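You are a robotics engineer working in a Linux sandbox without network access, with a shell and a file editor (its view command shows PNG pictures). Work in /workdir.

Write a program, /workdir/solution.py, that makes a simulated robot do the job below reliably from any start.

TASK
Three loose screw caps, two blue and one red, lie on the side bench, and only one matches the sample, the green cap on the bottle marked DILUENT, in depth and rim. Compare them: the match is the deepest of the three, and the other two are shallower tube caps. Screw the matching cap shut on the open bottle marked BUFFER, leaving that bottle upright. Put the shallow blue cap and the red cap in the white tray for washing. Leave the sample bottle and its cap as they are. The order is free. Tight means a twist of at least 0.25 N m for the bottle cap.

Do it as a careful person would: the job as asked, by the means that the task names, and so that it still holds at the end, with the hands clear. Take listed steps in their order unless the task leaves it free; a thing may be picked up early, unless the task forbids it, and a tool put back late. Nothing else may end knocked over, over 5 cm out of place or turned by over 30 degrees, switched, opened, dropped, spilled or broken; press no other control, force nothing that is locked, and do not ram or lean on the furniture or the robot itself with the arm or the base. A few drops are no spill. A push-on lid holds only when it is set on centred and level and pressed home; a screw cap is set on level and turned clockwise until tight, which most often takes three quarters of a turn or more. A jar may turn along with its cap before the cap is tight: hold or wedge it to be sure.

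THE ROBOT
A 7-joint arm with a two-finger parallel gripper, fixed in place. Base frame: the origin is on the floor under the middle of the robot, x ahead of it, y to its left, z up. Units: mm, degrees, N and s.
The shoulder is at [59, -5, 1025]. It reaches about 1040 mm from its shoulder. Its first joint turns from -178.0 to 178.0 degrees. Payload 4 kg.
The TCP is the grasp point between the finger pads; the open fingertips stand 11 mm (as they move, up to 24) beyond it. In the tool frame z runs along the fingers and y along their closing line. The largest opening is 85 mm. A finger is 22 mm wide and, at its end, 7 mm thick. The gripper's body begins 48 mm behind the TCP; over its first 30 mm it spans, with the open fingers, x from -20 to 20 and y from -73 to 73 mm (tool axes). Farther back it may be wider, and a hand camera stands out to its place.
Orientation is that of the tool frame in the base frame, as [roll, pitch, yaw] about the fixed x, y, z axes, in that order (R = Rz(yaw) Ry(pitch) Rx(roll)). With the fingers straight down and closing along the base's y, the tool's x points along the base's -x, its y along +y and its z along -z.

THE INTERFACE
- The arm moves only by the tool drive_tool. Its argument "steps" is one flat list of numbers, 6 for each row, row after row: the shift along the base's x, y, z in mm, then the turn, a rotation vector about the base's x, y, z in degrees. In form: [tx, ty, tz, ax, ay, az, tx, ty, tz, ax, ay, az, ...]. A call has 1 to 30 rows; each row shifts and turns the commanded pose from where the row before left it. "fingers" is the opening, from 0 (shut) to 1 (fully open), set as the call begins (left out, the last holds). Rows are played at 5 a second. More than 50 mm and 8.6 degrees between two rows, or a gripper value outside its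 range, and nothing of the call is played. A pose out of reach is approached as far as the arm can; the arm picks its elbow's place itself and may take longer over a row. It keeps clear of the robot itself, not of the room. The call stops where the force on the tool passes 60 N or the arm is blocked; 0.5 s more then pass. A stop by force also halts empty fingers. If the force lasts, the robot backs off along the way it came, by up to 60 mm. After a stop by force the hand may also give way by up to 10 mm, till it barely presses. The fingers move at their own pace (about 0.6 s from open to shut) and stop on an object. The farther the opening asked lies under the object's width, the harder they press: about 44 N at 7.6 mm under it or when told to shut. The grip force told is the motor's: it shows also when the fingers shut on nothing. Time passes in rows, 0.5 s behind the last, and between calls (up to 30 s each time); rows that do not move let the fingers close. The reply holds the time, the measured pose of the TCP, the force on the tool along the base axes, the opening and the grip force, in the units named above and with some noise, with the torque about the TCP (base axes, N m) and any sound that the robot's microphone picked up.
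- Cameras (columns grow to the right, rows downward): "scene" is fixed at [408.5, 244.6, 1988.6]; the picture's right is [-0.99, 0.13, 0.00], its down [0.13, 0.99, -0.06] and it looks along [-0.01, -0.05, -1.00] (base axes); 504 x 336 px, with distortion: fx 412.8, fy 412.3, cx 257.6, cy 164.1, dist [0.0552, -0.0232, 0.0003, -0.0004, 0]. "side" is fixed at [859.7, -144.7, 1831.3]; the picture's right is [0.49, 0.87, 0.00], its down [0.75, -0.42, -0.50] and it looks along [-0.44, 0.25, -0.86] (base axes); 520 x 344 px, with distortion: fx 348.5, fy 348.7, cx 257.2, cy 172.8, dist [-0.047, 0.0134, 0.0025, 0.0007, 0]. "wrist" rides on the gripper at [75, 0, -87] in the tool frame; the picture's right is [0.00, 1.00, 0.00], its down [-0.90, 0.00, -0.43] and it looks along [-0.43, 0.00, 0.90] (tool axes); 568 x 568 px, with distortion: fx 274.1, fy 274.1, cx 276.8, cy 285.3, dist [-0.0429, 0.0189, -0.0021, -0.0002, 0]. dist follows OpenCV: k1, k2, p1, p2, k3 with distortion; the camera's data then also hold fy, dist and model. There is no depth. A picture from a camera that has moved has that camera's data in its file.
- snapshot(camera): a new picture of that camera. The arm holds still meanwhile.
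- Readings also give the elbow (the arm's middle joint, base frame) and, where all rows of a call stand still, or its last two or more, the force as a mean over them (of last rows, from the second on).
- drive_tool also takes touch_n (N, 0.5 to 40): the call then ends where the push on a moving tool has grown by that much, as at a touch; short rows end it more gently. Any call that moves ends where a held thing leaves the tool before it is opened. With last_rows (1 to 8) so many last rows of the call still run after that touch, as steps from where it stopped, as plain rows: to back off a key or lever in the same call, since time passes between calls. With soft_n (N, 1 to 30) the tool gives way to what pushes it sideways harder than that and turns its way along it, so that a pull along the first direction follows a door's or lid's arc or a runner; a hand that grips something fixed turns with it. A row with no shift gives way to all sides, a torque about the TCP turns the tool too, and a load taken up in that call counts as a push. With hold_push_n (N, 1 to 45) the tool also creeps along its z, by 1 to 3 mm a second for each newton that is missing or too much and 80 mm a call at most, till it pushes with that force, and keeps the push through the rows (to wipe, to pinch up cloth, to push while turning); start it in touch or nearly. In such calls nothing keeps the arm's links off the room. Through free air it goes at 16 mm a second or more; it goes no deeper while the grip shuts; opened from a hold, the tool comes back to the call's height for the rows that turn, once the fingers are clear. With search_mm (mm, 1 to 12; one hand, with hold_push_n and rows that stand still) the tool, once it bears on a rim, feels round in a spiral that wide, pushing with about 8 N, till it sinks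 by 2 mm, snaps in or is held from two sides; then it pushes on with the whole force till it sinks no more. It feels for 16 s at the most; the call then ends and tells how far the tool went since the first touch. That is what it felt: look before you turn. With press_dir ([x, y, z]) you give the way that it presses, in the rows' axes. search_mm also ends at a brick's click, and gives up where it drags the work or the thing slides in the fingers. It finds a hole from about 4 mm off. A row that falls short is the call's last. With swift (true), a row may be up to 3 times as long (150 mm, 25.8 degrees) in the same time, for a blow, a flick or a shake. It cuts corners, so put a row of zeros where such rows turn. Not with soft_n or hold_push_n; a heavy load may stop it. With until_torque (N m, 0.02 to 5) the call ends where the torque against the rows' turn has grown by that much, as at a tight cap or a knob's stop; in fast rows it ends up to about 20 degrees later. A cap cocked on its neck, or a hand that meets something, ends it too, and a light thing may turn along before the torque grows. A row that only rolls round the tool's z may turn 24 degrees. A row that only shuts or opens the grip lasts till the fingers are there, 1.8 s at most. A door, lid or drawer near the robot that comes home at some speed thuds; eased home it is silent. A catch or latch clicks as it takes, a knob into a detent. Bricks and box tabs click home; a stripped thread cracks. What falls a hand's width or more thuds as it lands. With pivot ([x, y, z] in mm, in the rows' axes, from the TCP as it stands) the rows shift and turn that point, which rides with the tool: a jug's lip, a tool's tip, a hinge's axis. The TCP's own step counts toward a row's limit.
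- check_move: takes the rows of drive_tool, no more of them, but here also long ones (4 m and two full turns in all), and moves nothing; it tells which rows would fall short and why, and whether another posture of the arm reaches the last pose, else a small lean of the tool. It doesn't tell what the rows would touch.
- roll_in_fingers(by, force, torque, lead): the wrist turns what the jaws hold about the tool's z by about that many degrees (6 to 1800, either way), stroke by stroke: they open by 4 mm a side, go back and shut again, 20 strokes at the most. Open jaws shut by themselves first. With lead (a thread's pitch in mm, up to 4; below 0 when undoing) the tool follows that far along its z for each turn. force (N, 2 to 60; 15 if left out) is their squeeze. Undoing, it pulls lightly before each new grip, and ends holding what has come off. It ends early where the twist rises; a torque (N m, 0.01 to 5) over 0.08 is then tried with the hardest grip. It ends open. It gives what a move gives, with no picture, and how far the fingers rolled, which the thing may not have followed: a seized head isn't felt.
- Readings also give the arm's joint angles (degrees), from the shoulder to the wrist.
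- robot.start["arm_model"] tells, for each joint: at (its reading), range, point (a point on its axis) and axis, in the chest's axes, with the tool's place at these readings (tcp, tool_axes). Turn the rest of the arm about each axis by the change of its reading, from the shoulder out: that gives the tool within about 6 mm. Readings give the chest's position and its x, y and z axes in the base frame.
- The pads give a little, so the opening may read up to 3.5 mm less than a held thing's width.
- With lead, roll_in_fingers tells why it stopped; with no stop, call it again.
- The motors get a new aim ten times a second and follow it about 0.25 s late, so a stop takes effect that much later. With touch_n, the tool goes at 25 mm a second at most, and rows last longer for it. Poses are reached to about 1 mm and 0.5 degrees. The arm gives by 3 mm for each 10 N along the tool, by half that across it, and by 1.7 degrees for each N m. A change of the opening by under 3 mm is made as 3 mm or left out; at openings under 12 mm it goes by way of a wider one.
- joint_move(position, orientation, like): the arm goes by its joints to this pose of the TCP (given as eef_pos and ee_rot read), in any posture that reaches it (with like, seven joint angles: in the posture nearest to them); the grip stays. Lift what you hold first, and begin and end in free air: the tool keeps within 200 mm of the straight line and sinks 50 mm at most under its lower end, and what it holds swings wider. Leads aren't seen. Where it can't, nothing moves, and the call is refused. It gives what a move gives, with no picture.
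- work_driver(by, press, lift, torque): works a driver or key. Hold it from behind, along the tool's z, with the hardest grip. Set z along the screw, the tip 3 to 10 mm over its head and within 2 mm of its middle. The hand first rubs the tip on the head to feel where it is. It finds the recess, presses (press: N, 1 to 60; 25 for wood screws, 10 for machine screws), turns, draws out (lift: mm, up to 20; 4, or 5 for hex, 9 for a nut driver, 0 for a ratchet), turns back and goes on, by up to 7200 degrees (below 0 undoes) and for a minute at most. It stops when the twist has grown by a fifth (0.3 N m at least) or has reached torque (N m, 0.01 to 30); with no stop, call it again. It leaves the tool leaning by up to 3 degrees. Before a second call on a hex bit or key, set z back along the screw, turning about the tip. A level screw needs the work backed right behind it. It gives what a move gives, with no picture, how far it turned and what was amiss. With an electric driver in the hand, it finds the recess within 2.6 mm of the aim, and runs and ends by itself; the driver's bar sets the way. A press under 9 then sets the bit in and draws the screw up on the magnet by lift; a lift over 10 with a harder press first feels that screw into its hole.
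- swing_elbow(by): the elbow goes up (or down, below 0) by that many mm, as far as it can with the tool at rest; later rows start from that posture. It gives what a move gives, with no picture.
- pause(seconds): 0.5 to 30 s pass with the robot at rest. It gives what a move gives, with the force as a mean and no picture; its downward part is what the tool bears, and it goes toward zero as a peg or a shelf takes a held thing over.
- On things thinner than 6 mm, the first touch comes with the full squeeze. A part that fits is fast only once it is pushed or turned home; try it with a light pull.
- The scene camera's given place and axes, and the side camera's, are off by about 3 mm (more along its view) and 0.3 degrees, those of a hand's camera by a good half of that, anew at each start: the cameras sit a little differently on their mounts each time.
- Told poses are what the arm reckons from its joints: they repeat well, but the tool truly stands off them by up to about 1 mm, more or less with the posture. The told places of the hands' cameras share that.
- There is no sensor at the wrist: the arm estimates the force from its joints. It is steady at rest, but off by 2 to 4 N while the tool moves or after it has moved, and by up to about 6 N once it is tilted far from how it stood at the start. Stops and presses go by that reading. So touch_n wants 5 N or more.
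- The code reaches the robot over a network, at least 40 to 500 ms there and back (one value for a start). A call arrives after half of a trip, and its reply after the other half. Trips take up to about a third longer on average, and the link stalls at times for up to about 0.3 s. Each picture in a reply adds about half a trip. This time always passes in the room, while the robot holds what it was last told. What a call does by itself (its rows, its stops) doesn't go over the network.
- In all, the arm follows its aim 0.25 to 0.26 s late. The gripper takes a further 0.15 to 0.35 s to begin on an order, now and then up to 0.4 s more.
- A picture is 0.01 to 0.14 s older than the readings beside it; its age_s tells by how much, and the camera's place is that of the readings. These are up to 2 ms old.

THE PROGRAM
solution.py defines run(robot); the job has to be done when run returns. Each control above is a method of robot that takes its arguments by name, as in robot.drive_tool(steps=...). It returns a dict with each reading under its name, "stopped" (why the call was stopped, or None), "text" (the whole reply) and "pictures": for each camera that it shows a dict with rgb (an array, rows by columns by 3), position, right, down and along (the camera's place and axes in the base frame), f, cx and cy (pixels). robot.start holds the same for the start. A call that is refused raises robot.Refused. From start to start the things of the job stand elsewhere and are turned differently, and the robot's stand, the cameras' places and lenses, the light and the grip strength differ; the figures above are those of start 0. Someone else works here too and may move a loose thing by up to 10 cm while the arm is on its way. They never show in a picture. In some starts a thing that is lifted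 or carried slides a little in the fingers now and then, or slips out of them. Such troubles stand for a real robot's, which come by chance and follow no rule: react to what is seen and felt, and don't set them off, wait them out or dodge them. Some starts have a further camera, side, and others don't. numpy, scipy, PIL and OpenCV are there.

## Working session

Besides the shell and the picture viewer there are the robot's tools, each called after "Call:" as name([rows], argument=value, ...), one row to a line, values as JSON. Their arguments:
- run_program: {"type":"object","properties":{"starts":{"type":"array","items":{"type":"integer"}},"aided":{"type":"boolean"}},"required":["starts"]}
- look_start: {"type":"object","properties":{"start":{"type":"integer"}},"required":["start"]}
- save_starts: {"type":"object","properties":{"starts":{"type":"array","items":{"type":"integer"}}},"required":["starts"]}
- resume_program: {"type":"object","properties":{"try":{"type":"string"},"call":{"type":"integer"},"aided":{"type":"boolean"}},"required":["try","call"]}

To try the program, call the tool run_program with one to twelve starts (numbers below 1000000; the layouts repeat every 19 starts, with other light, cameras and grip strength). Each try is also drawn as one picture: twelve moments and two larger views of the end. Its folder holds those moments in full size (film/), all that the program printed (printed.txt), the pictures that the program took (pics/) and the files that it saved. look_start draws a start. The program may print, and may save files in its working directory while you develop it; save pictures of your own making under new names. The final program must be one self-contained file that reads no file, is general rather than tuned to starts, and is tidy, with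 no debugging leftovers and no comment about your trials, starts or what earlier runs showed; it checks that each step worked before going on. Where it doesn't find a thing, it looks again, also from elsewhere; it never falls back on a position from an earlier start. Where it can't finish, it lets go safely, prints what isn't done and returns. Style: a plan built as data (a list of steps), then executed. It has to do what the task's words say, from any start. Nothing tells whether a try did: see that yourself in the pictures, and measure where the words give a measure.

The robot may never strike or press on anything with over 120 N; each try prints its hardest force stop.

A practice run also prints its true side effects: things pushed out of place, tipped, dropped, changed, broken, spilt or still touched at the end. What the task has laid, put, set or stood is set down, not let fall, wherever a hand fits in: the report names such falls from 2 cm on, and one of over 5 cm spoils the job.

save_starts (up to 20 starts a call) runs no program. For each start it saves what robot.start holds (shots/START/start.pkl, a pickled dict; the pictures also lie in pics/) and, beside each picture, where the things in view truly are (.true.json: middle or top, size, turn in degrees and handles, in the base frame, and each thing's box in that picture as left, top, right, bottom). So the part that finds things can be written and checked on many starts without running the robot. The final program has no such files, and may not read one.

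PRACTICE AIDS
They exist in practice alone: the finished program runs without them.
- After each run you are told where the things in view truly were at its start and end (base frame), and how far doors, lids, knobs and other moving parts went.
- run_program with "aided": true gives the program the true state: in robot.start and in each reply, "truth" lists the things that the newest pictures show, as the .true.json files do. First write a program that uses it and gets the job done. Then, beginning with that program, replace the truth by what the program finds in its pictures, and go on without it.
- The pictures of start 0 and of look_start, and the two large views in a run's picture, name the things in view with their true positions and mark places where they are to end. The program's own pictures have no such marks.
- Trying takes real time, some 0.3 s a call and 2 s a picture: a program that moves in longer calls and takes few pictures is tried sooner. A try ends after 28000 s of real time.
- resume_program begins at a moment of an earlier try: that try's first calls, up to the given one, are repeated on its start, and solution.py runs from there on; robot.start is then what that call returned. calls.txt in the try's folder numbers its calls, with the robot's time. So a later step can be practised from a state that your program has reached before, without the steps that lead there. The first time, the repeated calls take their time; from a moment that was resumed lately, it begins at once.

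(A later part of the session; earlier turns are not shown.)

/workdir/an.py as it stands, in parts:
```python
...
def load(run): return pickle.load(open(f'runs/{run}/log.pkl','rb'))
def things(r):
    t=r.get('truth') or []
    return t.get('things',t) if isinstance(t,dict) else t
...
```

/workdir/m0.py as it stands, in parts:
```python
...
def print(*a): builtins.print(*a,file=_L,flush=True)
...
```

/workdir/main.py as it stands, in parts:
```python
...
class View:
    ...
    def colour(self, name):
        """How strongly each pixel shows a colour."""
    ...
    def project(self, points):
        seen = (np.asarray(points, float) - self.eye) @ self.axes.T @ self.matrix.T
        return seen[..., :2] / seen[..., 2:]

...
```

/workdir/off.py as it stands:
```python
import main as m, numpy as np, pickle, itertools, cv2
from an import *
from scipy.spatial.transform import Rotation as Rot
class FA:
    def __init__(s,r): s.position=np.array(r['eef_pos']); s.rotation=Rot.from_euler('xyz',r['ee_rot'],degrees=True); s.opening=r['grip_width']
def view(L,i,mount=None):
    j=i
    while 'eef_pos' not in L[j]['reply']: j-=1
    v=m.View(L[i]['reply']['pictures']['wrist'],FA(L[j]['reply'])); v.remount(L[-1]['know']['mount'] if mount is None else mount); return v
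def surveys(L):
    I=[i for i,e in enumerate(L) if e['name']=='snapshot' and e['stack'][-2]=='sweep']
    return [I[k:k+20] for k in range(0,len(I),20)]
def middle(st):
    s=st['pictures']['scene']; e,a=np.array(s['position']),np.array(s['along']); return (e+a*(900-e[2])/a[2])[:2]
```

Call:
run_program(starts=[57,60,64], aided=true)

```text
start 57: the program ran to its end; ended at 688 s after 391 calls; force stops 0; side effects: none; picture: runs/040_start57/film.png
truly, at the start (base frame, mm): buffer bottle middle [428.0, 267.0, 966.0], turned -29.0 degrees; tall tube cap middle [629.0, 78.0, 906.0], turned -135.0 degrees; reagent reservoir middle [298.0, 442.0, 921.0], turned -30.0 degrees; tall tube cap middle [629.0, 191.0, 906.0], turned -135.0 degrees; diluent bottle middle [729.0, -43.0, 966.0], turned -31.0 degrees; sponge middle [191.0, 545.0, 916.0]; tall tube middle [385.0, 591.0, 959.0], turned -135.0 degrees; tall tube middle [463.0, 513.0, 959.0], turned -135.0 degrees; tall tube stand middle [424.0, 552.0, 925.0], turned -135.0 degrees; bench cleaner bottle middle [269.0, 721.0, 1012.0], turned -65.0 degrees; bottle cap middle [516.0, 219.0, 908.0], turned -135.0 degrees
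truly, at the end (base frame, mm): buffer bottle middle [432.0, 268.0, 966.0], turned -113.0 degrees; tall tube cap middle [320.0, 429.0, 910.0], turned -177.0 degrees; reagent reservoir middle [298.0, 442.0, 921.0], turned -30.0 degrees; tall tube cap middle [277.0, 452.0, 910.0], turned 101.0 degrees; diluent bottle middle [729.0, -43.0, 966.0], turned -31.0 degrees; bottle cap middle [729.0, -43.0, 1028.0], turned -31.0 degrees
truly, parts that move: stirrer plate heat dial turns from 270 (shut) to 0 (open) degrees: 270 at the start, 270 to 270 on the way, 270 at the end; stirrer plate stir dial turns from 0 (shut) to 180 (open) degrees: 0 at the start, 0 to 0 on the way, 0 at the end; bench cleaner bottle trigger turns from 0 (shut) to 20 (open) degrees: -0 at the start, -0 to -0 on the way, -0 at the end; lab balance tare button slides from 0 (shut) to 2 (open) mm: -0 at the start, -0 to -0 on the way, -0 at the end
rock at [564. 164.] 530 90
Trying to flip: injected flip.
Trying to screw the matching cap on the bottle: a blue cap is not where it should be.
rock at [602.  96.] 550 -90
The cap took a twist of about 0.37 N m.
Done.

start 60: the program ran to its end; ended at 686 s after 409 calls; force stops 0; side effects: none; picture: runs/040_start60/film.png
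truly, at the start (base frame, mm): buffer bottle middle [331.0, 236.0, 966.0], turned 114.0 degrees; tall tube cap middle [594.0, 43.0, 906.0], turned -135.0 degrees; reagent reservoir middle [298.0, 445.0, 921.0], turned -41.0 degrees; tall tube cap middle [594.0, 156.0, 906.0], turned -135.0 degrees; diluent bottle middle [533.0, 108.0, 966.0], turned -5.0 degrees; tall tube middle [428.0, 477.0, 959.0], turned -135.0 degrees; bottle cap middle [533.0, 108.0, 1028.0], turned -5.0 degrees; stirrer plate heat dial middle [550.0, 289.0, 950.0], turned to 270.0 degrees (shut 270.0, open 0.0); tall tube middle [350.0, 555.0, 959.0], turned -135.0 degrees; bottle cap middle [481.0, 184.0, 908.0], turned -135.0 degrees; tall tube stand middle [389.0, 516.0, 925.0], turned -135.0 degrees; stirrer plate stir dial middle [614.0, 225.0, 950.0], turned to 0.0 degrees (shut 0.0, open 180.0); sponge middle [155.0, 509.0, 916.0]; conical flask middle [537.0, 580.0, 972.0], turned -45.0 degrees; stirrer plate middle [682.0, 357.0, 950.0], turned -45.0 degrees; bench cleaner bottle middle [233.0, 686.0, 1012.0], turned -65.0 degrees
truly, at the end (base frame, mm): buffer bottle middle [332.0, 241.0, 966.0], turned 28.0 degrees; tall tube cap middle [280.0, 461.0, 910.0], turned 8.0 degrees; reagent reservoir middle [298.0, 445.0, 921.0], turned -41.0 degrees; tall tube cap middle [316.0, 429.0, 910.0], turned -73.0 degrees; diluent bottle middle [533.0, 108.0, 966.0], turned -5.0 degrees; bottle cap middle [533.0, 108.0, 1028.0], turned -5.0 degrees
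truly, parts that move: stirrer plate heat dial turns from 270 (shut) to 0 (open) degrees: 270 at the start, 270 to 270 on the way, 270 at the end; stirrer plate stir dial turns from 0 (shut) to 180 (open) degrees: 0 at the start, 0 to 0 on the way, 0 at the end; bench cleaner bottle trigger turns from 0 (shut) to 20 (open) degrees: -0 at the start, -0 to -0 on the way, -0 at the end; lab balance tare button slides from 0 (shut) to 2 (open) mm: -0 at the start, -0 to -0 on the way, -0 at the end
rock at [440. 202.] 430 45
Trying to flip: injected flip.
Trying to screw the matching cap on the bottle: a blue cap is not where it should be.
rock at [434. 167.] 410 45
The cap took a twist of about 0.35 N m.
Done.

start 64: the program ran to its end; ended at 1729 s after 836 calls; force stops 0; side effects: none; picture: runs/040_start64/film.png
truly, at the start (base frame, mm): buffer bottle middle [517.0, 431.0, 966.0], turned 125.0 degrees; tall tube cap middle [559.0, 7.0, 906.0], turned -135.0 degrees; reagent reservoir middle [204.0, 277.0, 921.0], turned -60.0 degrees; tall tube cap middle [559.0, 120.0, 906.0], turned -135.0 degrees; diluent bottle middle [862.0, 186.0, 966.0], turned -153.0 degrees; bottle cap middle [445.0, 149.0, 908.0], turned -135.0 degrees; stirrer plate stir dial middle [579.0, 190.0, 950.0], turned to 0.0 degrees (shut 0.0, open 180.0); stirrer plate heat dial middle [515.0, 254.0, 950.0], turned to 270.0 degrees (shut 270.0, open 0.0); stirrer plate middle [647.0, 322.0, 950.0], turned -45.0 degrees; tall tube middle [392.0, 442.0, 959.0], turned -135.0 degrees
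truly, at the end (base frame, mm): buffer bottle middle [518.0, 432.0, 966.0], turned 124.0 degrees; tall tube cap middle [192.0, 296.0, 910.0], turned -11.0 degrees; reagent reservoir middle [204.0, 277.0, 921.0], turned -60.0 degrees; tall tube cap middle [216.0, 255.0, 910.0], turned -88.0 degrees; diluent bottle middle [862.0, 186.0, 966.0], turned -153.0 degrees; stirrer plate stir dial middle [579.0, 190.0, 950.0], turned to 0.0 degrees (shut 0.0, open 180.0); lab balance tare button middle [927.0, -119.0, 961.0], slid to -0.0 (shut 0.0, open 2.0); bottle cap middle [454.0, 148.0, 908.0], turned -24.0 degrees
truly, parts that move: stirrer plate stir dial turns from 0 (shut) to 180 (open) degrees: 0 at the start, 0 to 0 on the way, 0 at the end; stirrer plate heat dial turns from 270 (shut) to 0 (open) degrees: 270 at the start, 270 to 270 on the way, 270 at the end; bench cleaner bottle trigger turns from 0 (shut) to 20 (open) degrees: -0 at the start, -0 to -0 on the way, -0 at the end; lab balance tare button slides from 0 (shut) to 2 (open) mm: -0 at the start, -0 to -0 on the way, -0 at the end
rock at [440. 154.] 410 -45
Trying to flip: injected flip.
Trying to look over the bench: a blue cap is no longer where it was seen.
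Trying to screw the matching cap on the bottle: a blue cap is not where it should be.
Trying to screw the matching cap on the bottle: a blue cap is not where it should be.
Trying to screw the matching cap on the bottle: a blue cap is not where it should be.
Trying to screw the matching cap on the bottle: a blue cap is not where it should be.
Trying to stand the bottle back in its place: the open bottle is not where it should be.
Trying to screw the matching cap on the bottle: a blue cap is not where it should be.
Trying to screw the matching cap on the bottle: a blue cap is not where it should be.
Trying to screw the matching cap on the bottle: a blue cap is not where it should be.
Trying to screw the matching cap on the bottle: a blue cap is not where it should be.
Not done: screw the matching cap on the bottle; tighten the cap.
```

```bash
cd /workdir && cat > t39.py <<'E'
from off import *
import sys
ims=[]
for run in sys.argv[1:]:
    s,L=load(run); n=0
    for i,e in enumerate(L[:-1]):
        if e['name']=='snapshot' and 'recover' not in e['stack'] and 'recover' in L[i+1]['stack'] and L[i+1]['stack'][-1]!='sweep' and i<len(L)-60:
            v=view(L,i,e['know']['mount']); c=e['know']['caps']['matching']
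            T=[t for t in things(e['reply']) if t['name'] in('bottle cap','buffer bottle')]
            print(run,i,e['stack'][-3:],v.position,c,e['know']['bottle'],[(t['name'][:3],t['centre'],t['tilt']) for t in T])
            xy=c[0] if 'pick_up' in e['stack'] else e['know']['bottle']
            p=v.project([*xy,c[1] if 'pick_up' in e['stack'] else 1017]).astype(int); 
            a=cv2.getRectSubPix(v.rgb[...,::-1].copy(),(130,130),tuple(map(float,p))); b=cv2.getRectSubPix(np.clip(v.colour('blue')*2,0,255).astype(np.uint8),(130,130),tuple(map(float,p)))
            ims.append(cv2.resize(np.vstack([a,cv2.cvtColor(b,cv2.COLOR_GRAY2BGR)]),None,fx=1.7,fy=1.7)); n+=1
            if n>=5: break
cv2.imwrite('v/fail.png',np.hstack(ims))
E
python3 t39.py 040_start57 040_start60 040_start64 2>&1 | sed 's/np.float64//g' | cut -c1-330
```

```text
040_start57 192 ['screw_on', 'pick_up', 'look'] [ 557.2  176.  1084.3] ([558.8, 176.1], (917.9752178634841), (17.575708568090615), (10.556725382539742), 'bench') [427.42588278 267.55746968] [('buf', [428.0, 267.0, 966.0], 0), ('bot', [560.0, 176.0, 908.0], 180), ('bot', [729.0, -43.0, 1028.0], 0)]
040_start60 193 ['screw_on', 'pick_up', 'look'] [444.  215.4 992.1] ([444.2, 215.1], (918.7481599517693), (17.726895120779723), (6.898274997777921), 'bench') [330.78758654 236.98359476] [('buf', [331.0, 236.0, 966.0], 0), ('bot', [444.0, 214.0, 908.0], 180), ('bot', [533.0, 108.0, 1028.0], 0)]
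040_start64 250 ['screw_on', 'pick_up', 'look'] [ 454.   147.9 1084.7] ([454.2, 147.2], (916.5162289799028), (17.88157821606995), (3.270427692324653), 'bench') [409.63793384 337.10031322] [('buf', [410.0, 338.0, 966.0], 0), ('bot', [454.0, 148.0, 908.0], 180), ('bot', [862.0, 186.0, 1028.0], 0)]
040_start64 299 ['screw_on', 'pick_up', 'look'] [ 454.2  150.6 1085.5] ([454.2, 149.7], (916.5162289799028), (17.88157821606995), (3.270427692324653), 'bench') [409.50826505 337.26571881] [('buf', [410.0, 338.0, 966.0], 0), ('bot', [454.0, 148.0, 908.0], 180), ('bot', [862.0, 186.0, 1028.0], 0)]
040_start64 347 ['screw_on', 'pick_up', 'look'] [ 453.4  149.6 1084.8] ([454.2, 149.7], (916.5162289799028), (17.88157821606995), (3.270427692324653), 'bench') [409.62333777 337.23010765] [('buf', [410.0, 338.0, 966.0], 0), ('bot', [454.0, 148.0, 908.0], 180), ('bot', [862.0, 186.0, 1028.0], 0)]
040_start64 397 ['screw_on', 'pick_up', 'look'] [ 454.3  149.3 1084.1] ([454.2, 149.7], (916.5162289799028), (17.88157821606995), (3.270427692324653), 'bench') [409.52434893 337.19724372] [('buf', [410.0, 338.0, 966.0], 0), ('bot', [454.0, 148.0, 908.0], 180), ('bot', [862.0, 186.0, 1028.0], 0)]
040_start64 456 ['sight_bottle', 'look_from_side', 'look'] [ 481.1  466.5 1085. ] ([451.7, 154.7], (916.5162289799028), (17.88157821606995), (3.270427692324653), 'bench') [516.54625123 429.96276021] [('buf', [412.0, 339.0, 966.0], 0), ('bot', [454.0, 148.0, 908.0], 180)]
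```

View /workdir/v/fail.png

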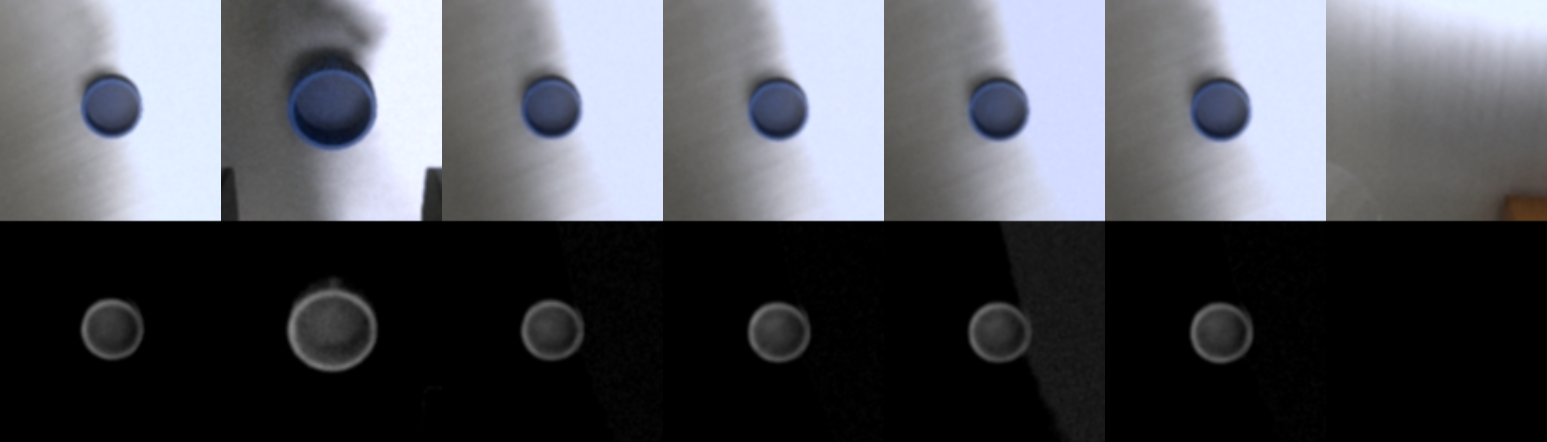

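```bash
cd /workdir && wc -l main.py && sed -n 1,420p main.py
```

```text
1229 main.py
"""Screw the deepest of three loose caps on the BUFFER bottle and put the other two in the tray.

Everything is found with the wrist camera and looked at again just before it is touched.
The job is the list PLAN at the end of the file. Units: mm, degrees, N, N m.
"""
import contextlib
import itertools
import math
from dataclasses import dataclass
from typing import Callable

import cv2
import numpy as np
from scipy.optimize import least_squares
from scipy.spatial.transform import Rotation

# Sizes of the things. Heights count from the bench top.
USUAL_BENCH_HEIGHT = 900.0
TUBE_CAP_DEPTH, BOTTLE_CAP_DEPTH = 12.0, 16.0
TUBE_CAP_RADIUS, BOTTLE_CAP_RADIUS = 18.0, 17.0
BOTTLE_RADIUS, SHOULDER_HEIGHT = 31.0, 108.0
COLLAR_RADIUS, COLLAR_HEIGHT = 15.65, 117.0
RIM_HEIGHT, SEAT_HEIGHT, CAPPED_HEIGHT = 133.0, 124.0, 136.5
THREAD_PITCH = 4.0
TRAY_LENGTH, TRAY_WIDTH, TRAY_HEIGHT, TRAY_FLOOR = 125.0, 83.0, 42.0, 4.0

# The hand and the arm.
FULL_OPENING = 85.0
PALM_DEPTH, PAD_DEPTH = 48.0, 15.0       # the palm behind the TCP, the end of the pads beyond it
UPRIGHT_REACH = 610.0       # out to here the hand can stand upright over the bottle
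CAP_REACH = 820.0           # out to here it can take a cap off the bench
SPIN_LIMIT = 140
LAST_BEARING = 70           # farther left, the raised forearm would meet the head on the robot's mast
FREE_BEARING = 52           # up to here it is clear of that head in any posture

# How the job is done.
TRAVEL_HEIGHT = 185.0
CAP_OPENING = 52.0
FINGER_ROOM = 13.0          # how far the fingertips may stand below the cap as it is set on
TOUCH_FORCE, GUARD_FORCE, SEAT_FORCE, PRESS_FORCE = 6, 8, 9, 52
BACK_TILT, FORWARD_TILT = -35, 55         # a quarter turn, with the camera clear of the bench
STROKE = 72
TIGHT_TWIST = 0.25
TRIES = 4


class Trouble(Exception):
    """Something is not as the step needs it."""


def wrap(angle):
    return (angle + 180) % 360 - 180


def unit(angle):
    return np.array([math.cos(math.radians(angle)), math.sin(math.radians(angle))])


def distance(a, b):
    return float(np.linalg.norm(np.asarray(a)[:2] - np.asarray(b)[:2]))


def tip_reach(opening):
    """How far the fingertips stand beyond the TCP."""
    return float(np.interp(opening, [0, 35, 50, 70, 85], [24, 23, 21, 16.5, 11]))


# ---------------------------------------------------------------------------------- the arm

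class Arm:
    """Moves the hand. A pose is a position, a spin about the fingers' axis (0 with the camera on
    the far side) and a lean of the fingers away from the robot, which lengthens the reach."""

    def __init__(self, robot):
        self.robot = robot
        self.state = robot.start
        model = robot.start["arm_model"]
        joints = np.array(model["point"]) + robot.start["chest position"]
        self.foot = joints[0, :2]
        self.shoulder_height = joints[1, 2]
        self.upper_arm = np.linalg.norm(joints[3] - joints[1])
        self.forearm = np.linalg.norm(joints[5] - joints[3])
        self.hand = np.linalg.norm(np.array(model["tcp"]) - model["point"][5])
        self.wrist_limit = model["range"][5][1]

    @property
    def position(self):
        return np.array(self.state["eef_pos"], float)

    @property
    def rotation(self):
        return Rotation.from_euler("xyz", self.state["ee_rot"], degrees=True)

    @property
    def opening(self):
        return self.state["grip_width"]

    def radius(self, point):
        return distance(point, self.foot)

    def bearing(self, point):
        return math.degrees(math.atan2(point[1] - self.foot[1], point[0] - self.foot[0]))

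    def orientation(self, point, spin, lean):
        upward = Rotation.from_euler("ZYZ", [self.bearing(point), -lean, spin], degrees=True)
        return upward * Rotation.from_euler("x", 180, degrees=True)

    def spin_and_lean(self):
        facing = Rotation.from_euler("z", -self.bearing(self.position), degrees=True)
        axes = (facing * self.rotation).as_matrix()
        lean = math.degrees(math.atan2(axes[0, 2], -axes[2, 2]))
        front = Rotation.from_euler("y", lean, degrees=True).apply(axes[:, 0])
        last_joint = self.state["joint angles"][6]
        return last_joint + wrap(math.degrees(math.atan2(front[1], front[0])) - last_joint), lean

    def bends(self, point, lean, heading=0):
        """Shoulder, elbow and wrist angles with the fingers leaning toward a heading (0: away from
        the robot), or None where that is out of reach."""
        upright, leaning = unit(lean)
        fingers = np.array([*leaning * unit(heading), -upright])
        *level, up = [self.radius(point), 0, point[2] - self.shoulder_height] - self.hand * fingers
        out, a, b = math.hypot(*level), self.upper_arm, self.forearm
        cosine = (out ** 2 + up ** 2 - a ** 2 - b ** 2) / (2 * a * b)
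        if not -0.8 < cosine < 0.95:
            return None
        elbow = math.acos(cosine)
        shoulder = math.atan2(out, up) - math.atan2(b * math.sin(elbow), a + b * cosine)
        forearm = [*np.array(level) / out * math.sin(shoulder + elbow), math.cos(shoulder + elbow)]
        angles = np.degrees([shoulder, elbow, math.acos(np.clip(fingers @ forearm, -1, 1))]).tolist()
        return angles if angles[2] < self.wrist_limit - 3 else None

    def least_lean(self, point, at_least=0):
        for lean in range(max(0, round(at_least)), 60):
            if self.bends(point, lean):
                return lean
        raise Trouble("a place is out of reach")

    def drive(self, rows, **options):
        """Plays up to 30 rows; tells whether the call was stopped."""
        self.state = self.robot.drive_tool(steps=[float(v) for row in rows for v in row], **options)
        return bool(self.state["stopped"])

    def set_opening(self, opening):
        self.drive([[0] * 6], fingers=opening / FULL_OPENING)

    def untwist(self, point, spin, lean):
        """Goes by the joints to a pose, with the whole arm in one upright plane, if there is a way."""
        lean = self.least_lean(point, lean)
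        shoulder, elbow, wrist = self.bends(point, lean)
        with contextlib.suppress(self.robot.Refused):
            self.state = self.robot.joint_move(
                position=[float(v) for v in point],
                orientation=self.orientation(point, spin, lean).as_euler("xyz", degrees=True).tolist(),
                like=[self.bearing(point), shoulder, 0, elbow, 0, wrist, float(spin)])

    def rows_to(self, goal, spin, lean, step):
        start, (first_spin, first_lean) = self.position, self.spin_and_lean()
        turn = abs(spin - first_spin + wrap(self.bearing(goal) - self.bearing(start))) + abs(lean - first_lean)
        count = max(1, math.ceil(np.linalg.norm(goal - start) / step), math.ceil(turn / 7))
        while True:
            rows, before = [], self.rotation
            for share in np.arange(1, count + 1) / count:
                point = start + share * (goal - start)
                tilt = first_lean + share * (lean - first_lean)
                if not self.bends(point, tilt):
                    tilt = self.least_lean(point, tilt)
                after = self.orientation(point, first_spin + share * (spin - first_spin), tilt)
                rows.append([*(goal - start) / count, *(after * before.inv()).as_rotvec(degrees=True)])
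                before = after
            if max(np.linalg.norm(row[3:]) for row in rows) < 8.3 or count > 120:
                return rows
            count += 2

    def go(self, point, spin=None, lean=0, step=40, within=2.5, guarded=False):
        """Goes straight to a pose. A guarded move gives up at a light touch."""
        point = np.array(point, float)
        spin = self.spin_and_lean()[0] if spin is None else spin
        lean = self.least_lean(point, lean)
        options = {"touch_n": GUARD_FORCE} if guarded else {}
        for _ in range(7):
            before = self.position
            in_free_air = before[2] > USUAL_BENCH_HEIGHT + TRAVEL_HEIGHT - 10 and self.bearing(before) < FREE_BEARING
            if in_free_air and abs(self.state["joint angles"][2]) > 45:
                self.untwist(before, *self.spin_and_lean())
            stopped = self.drive(self.rows_to(point, spin, lean, step)[:30], **options)
            if stopped and not (guarded and np.linalg.norm(self.position - before) > 2):
                raise Trouble(f"a move was {self.state['stopped']}")
            off = np.linalg.norm(self.position - point)
            askew = math.degrees((self.rotation.inv() * self.orientation(point, spin, lean)).magnitude())
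            if off < within and askew < 1:
                return
        if off > 2.5 or askew > 1.5:
            raise Trouble("a move fell short")

    def rise_to(self, height):
        if self.position[2] < height - 3:
            spin, lean = self.spin_and_lean()
            self.go([*self.position[:2], height], spin, lean if lean > 2 else 0)

    def rock(self, pads, tilt):
        """Brings the pads to a point, tilting the hand about the closing line; above 0 the camera rises."""
        to_pads = self.rotation.apply([0, 0, PAD_DEPTH])
        turn = tilt - math.degrees(math.asin(self.rotation.apply([1, 0, 0])[2]))
        count = max(3, math.ceil(abs(turn) / 5))
        row = np.array([*(pads - self.position - to_pads), *self.rotation.apply([0, turn, 0])]) / count
        if self.drive([row] * count, pivot=to_pads.tolist()):
            raise Trouble(f"a tilt was {self.state['stopped']}")

    def feel_down(self, lowest):
        """Sinks slowly, at most to a height; tells whether something bears the hand."""
        touched_at = None
        for _ in range(8):
            rows = min(30, int(self.position[2] - lowest))
            if rows < 1:
                break
            if self.drive([[0, 0, -1, 0, 0, 0]] * rows, touch_n=TOUCH_FORCE):
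                if touched_at is not None and touched_at - self.position[2] < 1.5:
                    return True
                touched_at = self.position[2]
        return False

    def press_rows(self, force, turn=0.0):
        """A short move toward pushing down with a force, turning meanwhile. It gives way sideways
        and takes out the tilt that pushing gives the hand."""
        felt = np.array(self.state["ft_force"])
        sink = np.clip(0.45 * (force - felt[2]), -10, 10) * (0.5 if turn else 1)
        aside = 0.12 * felt[:2] * (felt[2] > 20)
        level = np.degrees(np.cross(self.rotation.apply([0, 0, 1]), [0, 0, -1]))
        if self.drive([np.array([*aside, -sink, *level[:2], turn]) / 3] * 3, pivot=[0, 0, PALM_DEPTH]):
            raise Trouble("a push was stopped")

    def push(self, force):
        for _ in range(8):
            if abs(self.state["ft_force"][2] - force) < 2.5:
                return
            self.press_rows(force)

    def twist(self, force=None):
        """Turns the hand clockwise by one stroke, pushing if told; returns the mean opposing torque."""
        torques = []
        for _ in range(STROKE // 9):
            self.press_rows(force or self.state["ft_force"][2], turn=-9)
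            torques.append(self.state["moment"][2])
        return float(np.mean(torques[2:]))


# ---------------------------------------------------------------------------------- pictures

GLARE_TINT = 1.15           # up to this ratio between its channels, a pixel counts as grey


class View:
    """An undistorted, white-balanced wrist picture with the hand masked out."""

    def __init__(self, picture, arm):
        self.matrix = np.array([[picture["f"], 0, picture["cx"]],
                                [0, picture.get("fy", picture["f"]), picture["cy"]], [0, 0, 1.0]])
        self.told = (np.array(picture["position"], float),
                     np.array([picture["right"], picture["down"], picture["along"]], float))
        self.eye, self.axes = self.told
        self.position, self.rotation = arm.position, arm.rotation
        raw, lens = np.asarray(picture["rgb"]), np.array(picture.get("dist", [0] * 5), float)
        rgb = cv2.undistort(raw, self.matrix, lens).astype(np.float32)
        valid = cv2.undistort(np.full(raw.shape[:2], 255, np.uint8), self.matrix, lens) > 250
        valid &= self.past_hand(valid.shape, arm.opening)
        valid[[0, -1]] = valid[:, [0, -1]] = False
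        self.mask = valid.astype(np.uint8)

        tones = rgb[valid][::7]
        tones = tones[(tones.min(1) > 40) & (tones.max(1) < 235)]
        gain = np.median(tones[:, 1:2] / tones, axis=0) if len(tones) else np.ones(3)
        self.rgb = np.minimum(rgb * gain / gain.min() + 0.5, 255).astype(np.uint8)

    @property
    def valid(self):
        return self.mask.astype(np.float32)

    @property
    def light(self):
        return np.log(sum(cv2.split(self.rgb.astype(np.float32))) / 3 + 20)

    def colour(self, name):
        """How strongly each pixel shows a colour."""
        red, green, blue = cv2.split(self.rgb.astype(np.float32))
        if name == "blue":
            return np.minimum(blue - GLARE_TINT * red, 2.2 * (blue - green))
        if name == "red":
            return red - GLARE_TINT * green - 1.2 * np.maximum(green - blue, 0)
        return green - GLARE_TINT * np.maximum(red, blue)

    def past_hand(self, shape, opening):
        """The pixels above the fingers and between them."""
        def pixel(*point):
            return self.project(self.position + self.rotation.apply(point))

        tip = tip_reach(opening)
        row, column = np.indices(shape)
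        between = (column > pixel(-11, -opening / 2, tip)[0] + 2) & (column < pixel(-11, opening / 2, tip)[0] - 2)
        return (row < pixel(11, 0, tip)[1] - 5) | (between & (row < pixel(20, 0, -PALM_DEPTH)[1] - 8))

    def remount(self, mount):
        """Corrects the camera's place by a shift and a rotation vector in the tool's axes."""
        eye, axes = self.told
        self.eye = eye + self.rotation.apply(mount[:3])
        self.axes = Rotation.from_rotvec(self.rotation.apply(mount[3:6]), degrees=True).apply(axes)

    def project(self, points):
        seen = (np.asarray(points, float) - self.eye) @ self.axes.T @ self.matrix.T
        return seen[..., :2] / seen[..., 2:]

    def faces(self, points):
        return ((points - self.eye) @ self.axes[2]).min() > 20

    def hit(self, pixels, height):
        """Where the pixels' rays meet a level plane."""
        rays = np.column_stack([pixels, np.ones(len(pixels))]) @ np.linalg.inv(self.matrix).T @ self.axes
        return self.eye[:2] + rays[:, :2] * (height - self.eye[2]) / rays[:, 2:]

    def plan(self, image, grid, height):
        """The image laid out on a grid in a level plane."""
        place = np.array([[grid.cell, 0, grid.corner[0] - self.eye[0]],
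                          [0, grid.cell, grid.corner[1] - self.eye[1]], [0, 0, height - self.eye[2]]])
        return cv2.warpPerspective(image, self.matrix @ self.axes @ place, grid.shape,
                                   flags=cv2.INTER_LINEAR | cv2.WARP_INVERSE_MAP)

    def spokes(self, colour, xy, height, radii):
        """Pixels and colour values along the unhidden spokes round a point."""
        directions = np.array([unit(a) for a in range(0, 360, 6)])
        flat = xy + directions[:, None] * radii[:, None]
        points = np.dstack([flat, np.full(flat.shape[:2], height)])
        if not self.faces(points):
            return []
        pixels = self.project(points).astype(np.float32)
        clear = cv2.remap(self.valid, pixels, None, cv2.INTER_LINEAR).min(1) > 0.99
        return zip(pixels[clear], cv2.remap(self.colour(colour), pixels, None, cv2.INTER_LINEAR)[clear])


class Grid:
    """A square of cells on the bench."""

    def __init__(self, middle, half, cell):
        self.corner, self.cell = np.asarray(middle)[:2] - half, cell
        self.shape = (int(2 * half / cell),) * 2

    def zeros(self):
        return np.zeros(self.shape, np.float32)

    def xy(self, column_and_row):
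        return self.corner + self.cell * np.asarray(column_and_row)


def masked_blur(image, mask, sigma):
    return cv2.GaussianBlur(image * mask, (0, 0), sigma) / (cv2.GaussianBlur(mask, (0, 0), sigma) + 1e-6)


# Round patterns: the least colour that counts, and bands of (inner radius, outer radius, weight).
DISC = 20, [(0, 14, 1), (24, 31, -1.5)]
RING = 12, [(0, 9, -0.7), (14.3, 16.9, 1), (22, 26, -0.7)]


def find_spots(views, colour, pattern, heights, middle, half, count=1, least_score=0.12, known=()):
    """Places (xy, height) where the views agree on a coloured pattern, best first. Each one known
    or found is wiped from the pictures, so that it isn't found again at another height."""
    grid, (threshold, bands) = Grid(middle, half, 2.5), pattern
    size = int(bands[-1][1] / grid.cell) + 1
    radii = np.hypot(*np.mgrid[-size:size + 1, -size:size + 1]) * grid.cell
    bands = [((radii >= inner) & (radii <= outer), weight) for inner, outer, weight in bands]
    kernel = sum(weight * band / band.sum() for band, weight in bands).astype(np.float32)
    masks = [np.clip((view.colour(colour) - threshold) / threshold, 0, 1) for view in views]

    def scores_at(height):
        score = grid.zeros()
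        for view, mask in zip(views, masks):
            seen = cv2.erode(view.plan(view.mask, grid, height), np.ones((15, 15)), borderValue=0)
            fit = cv2.dilate(cv2.filter2D(view.plan(mask, grid, height), -1, kernel), np.ones((3, 3)))
            score += seen * np.maximum(fit - 0.45, -0.08)
        return 0.85 * cv2.GaussianBlur(score, (0, 0), 0.8) + 0.15 * cv2.GaussianBlur(score, (0, 0), 3)

    def wipe(xy, height):
        outline = np.array([[*xy + 25 * unit(angle), height + up] for angle in range(0, 360, 30) for up in (-14, 8)])
        for view, mask in zip(views, masks):
            if view.faces(outline):
                cv2.fillConvexPoly(mask, cv2.convexHull(view.project(outline).astype(np.int32)), 0)

    for spot in known:
        wipe(*spot)
    spots = []
    while len(spots) < count:
        scores = np.array([scores_at(height) for height in heights])
        level, row, column = np.unravel_index(scores.argmax(), scores.shape)
        if scores[level, row, column] < least_score:
            break
        spots.append((grid.xy((column, row)), heights[level]))
        wipe(*spots[-1])
    return spots


def spot_near(views, cap):
    """Where the views show a cap near its known place, or None."""
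    spots = find_spots(views, cap.colour, DISC, [cap.top - 2], cap.xy, 50)
    return spots[0][0] if spots and distance(spots[0][0], cap.xy) < 15 else None


def cap_outline(view, colour, xy, height):
    """Pixels where the colour of a cap that is expected at xy has fallen halfway."""
    radii, outline = np.arange(4, 36, 0.25), []
    for pixels, values in view.spokes(colour, xy, height, radii):
        inner = np.median(values[:20])
        faded = np.flatnonzero(values < 0.4 * inner)
        if inner < 30 or not len(faded) or not 24 <= faded[0] <= len(radii) - 10:
            continue
        edge = faded[0]
        half = (np.median(values[edge - 18:edge - 6]) + values[edge:edge + 16].min()) / 2
        last = np.flatnonzero(values[:edge + 8] >= half)[-1]
        if last < edge + 7:
            share = (values[last] - half) / (values[last] - values[last + 1])
            outline.append(pixels[last] + share * (pixels[last + 1] - pixels[last]))
    return np.reshape(outline, (-1, 2))
```

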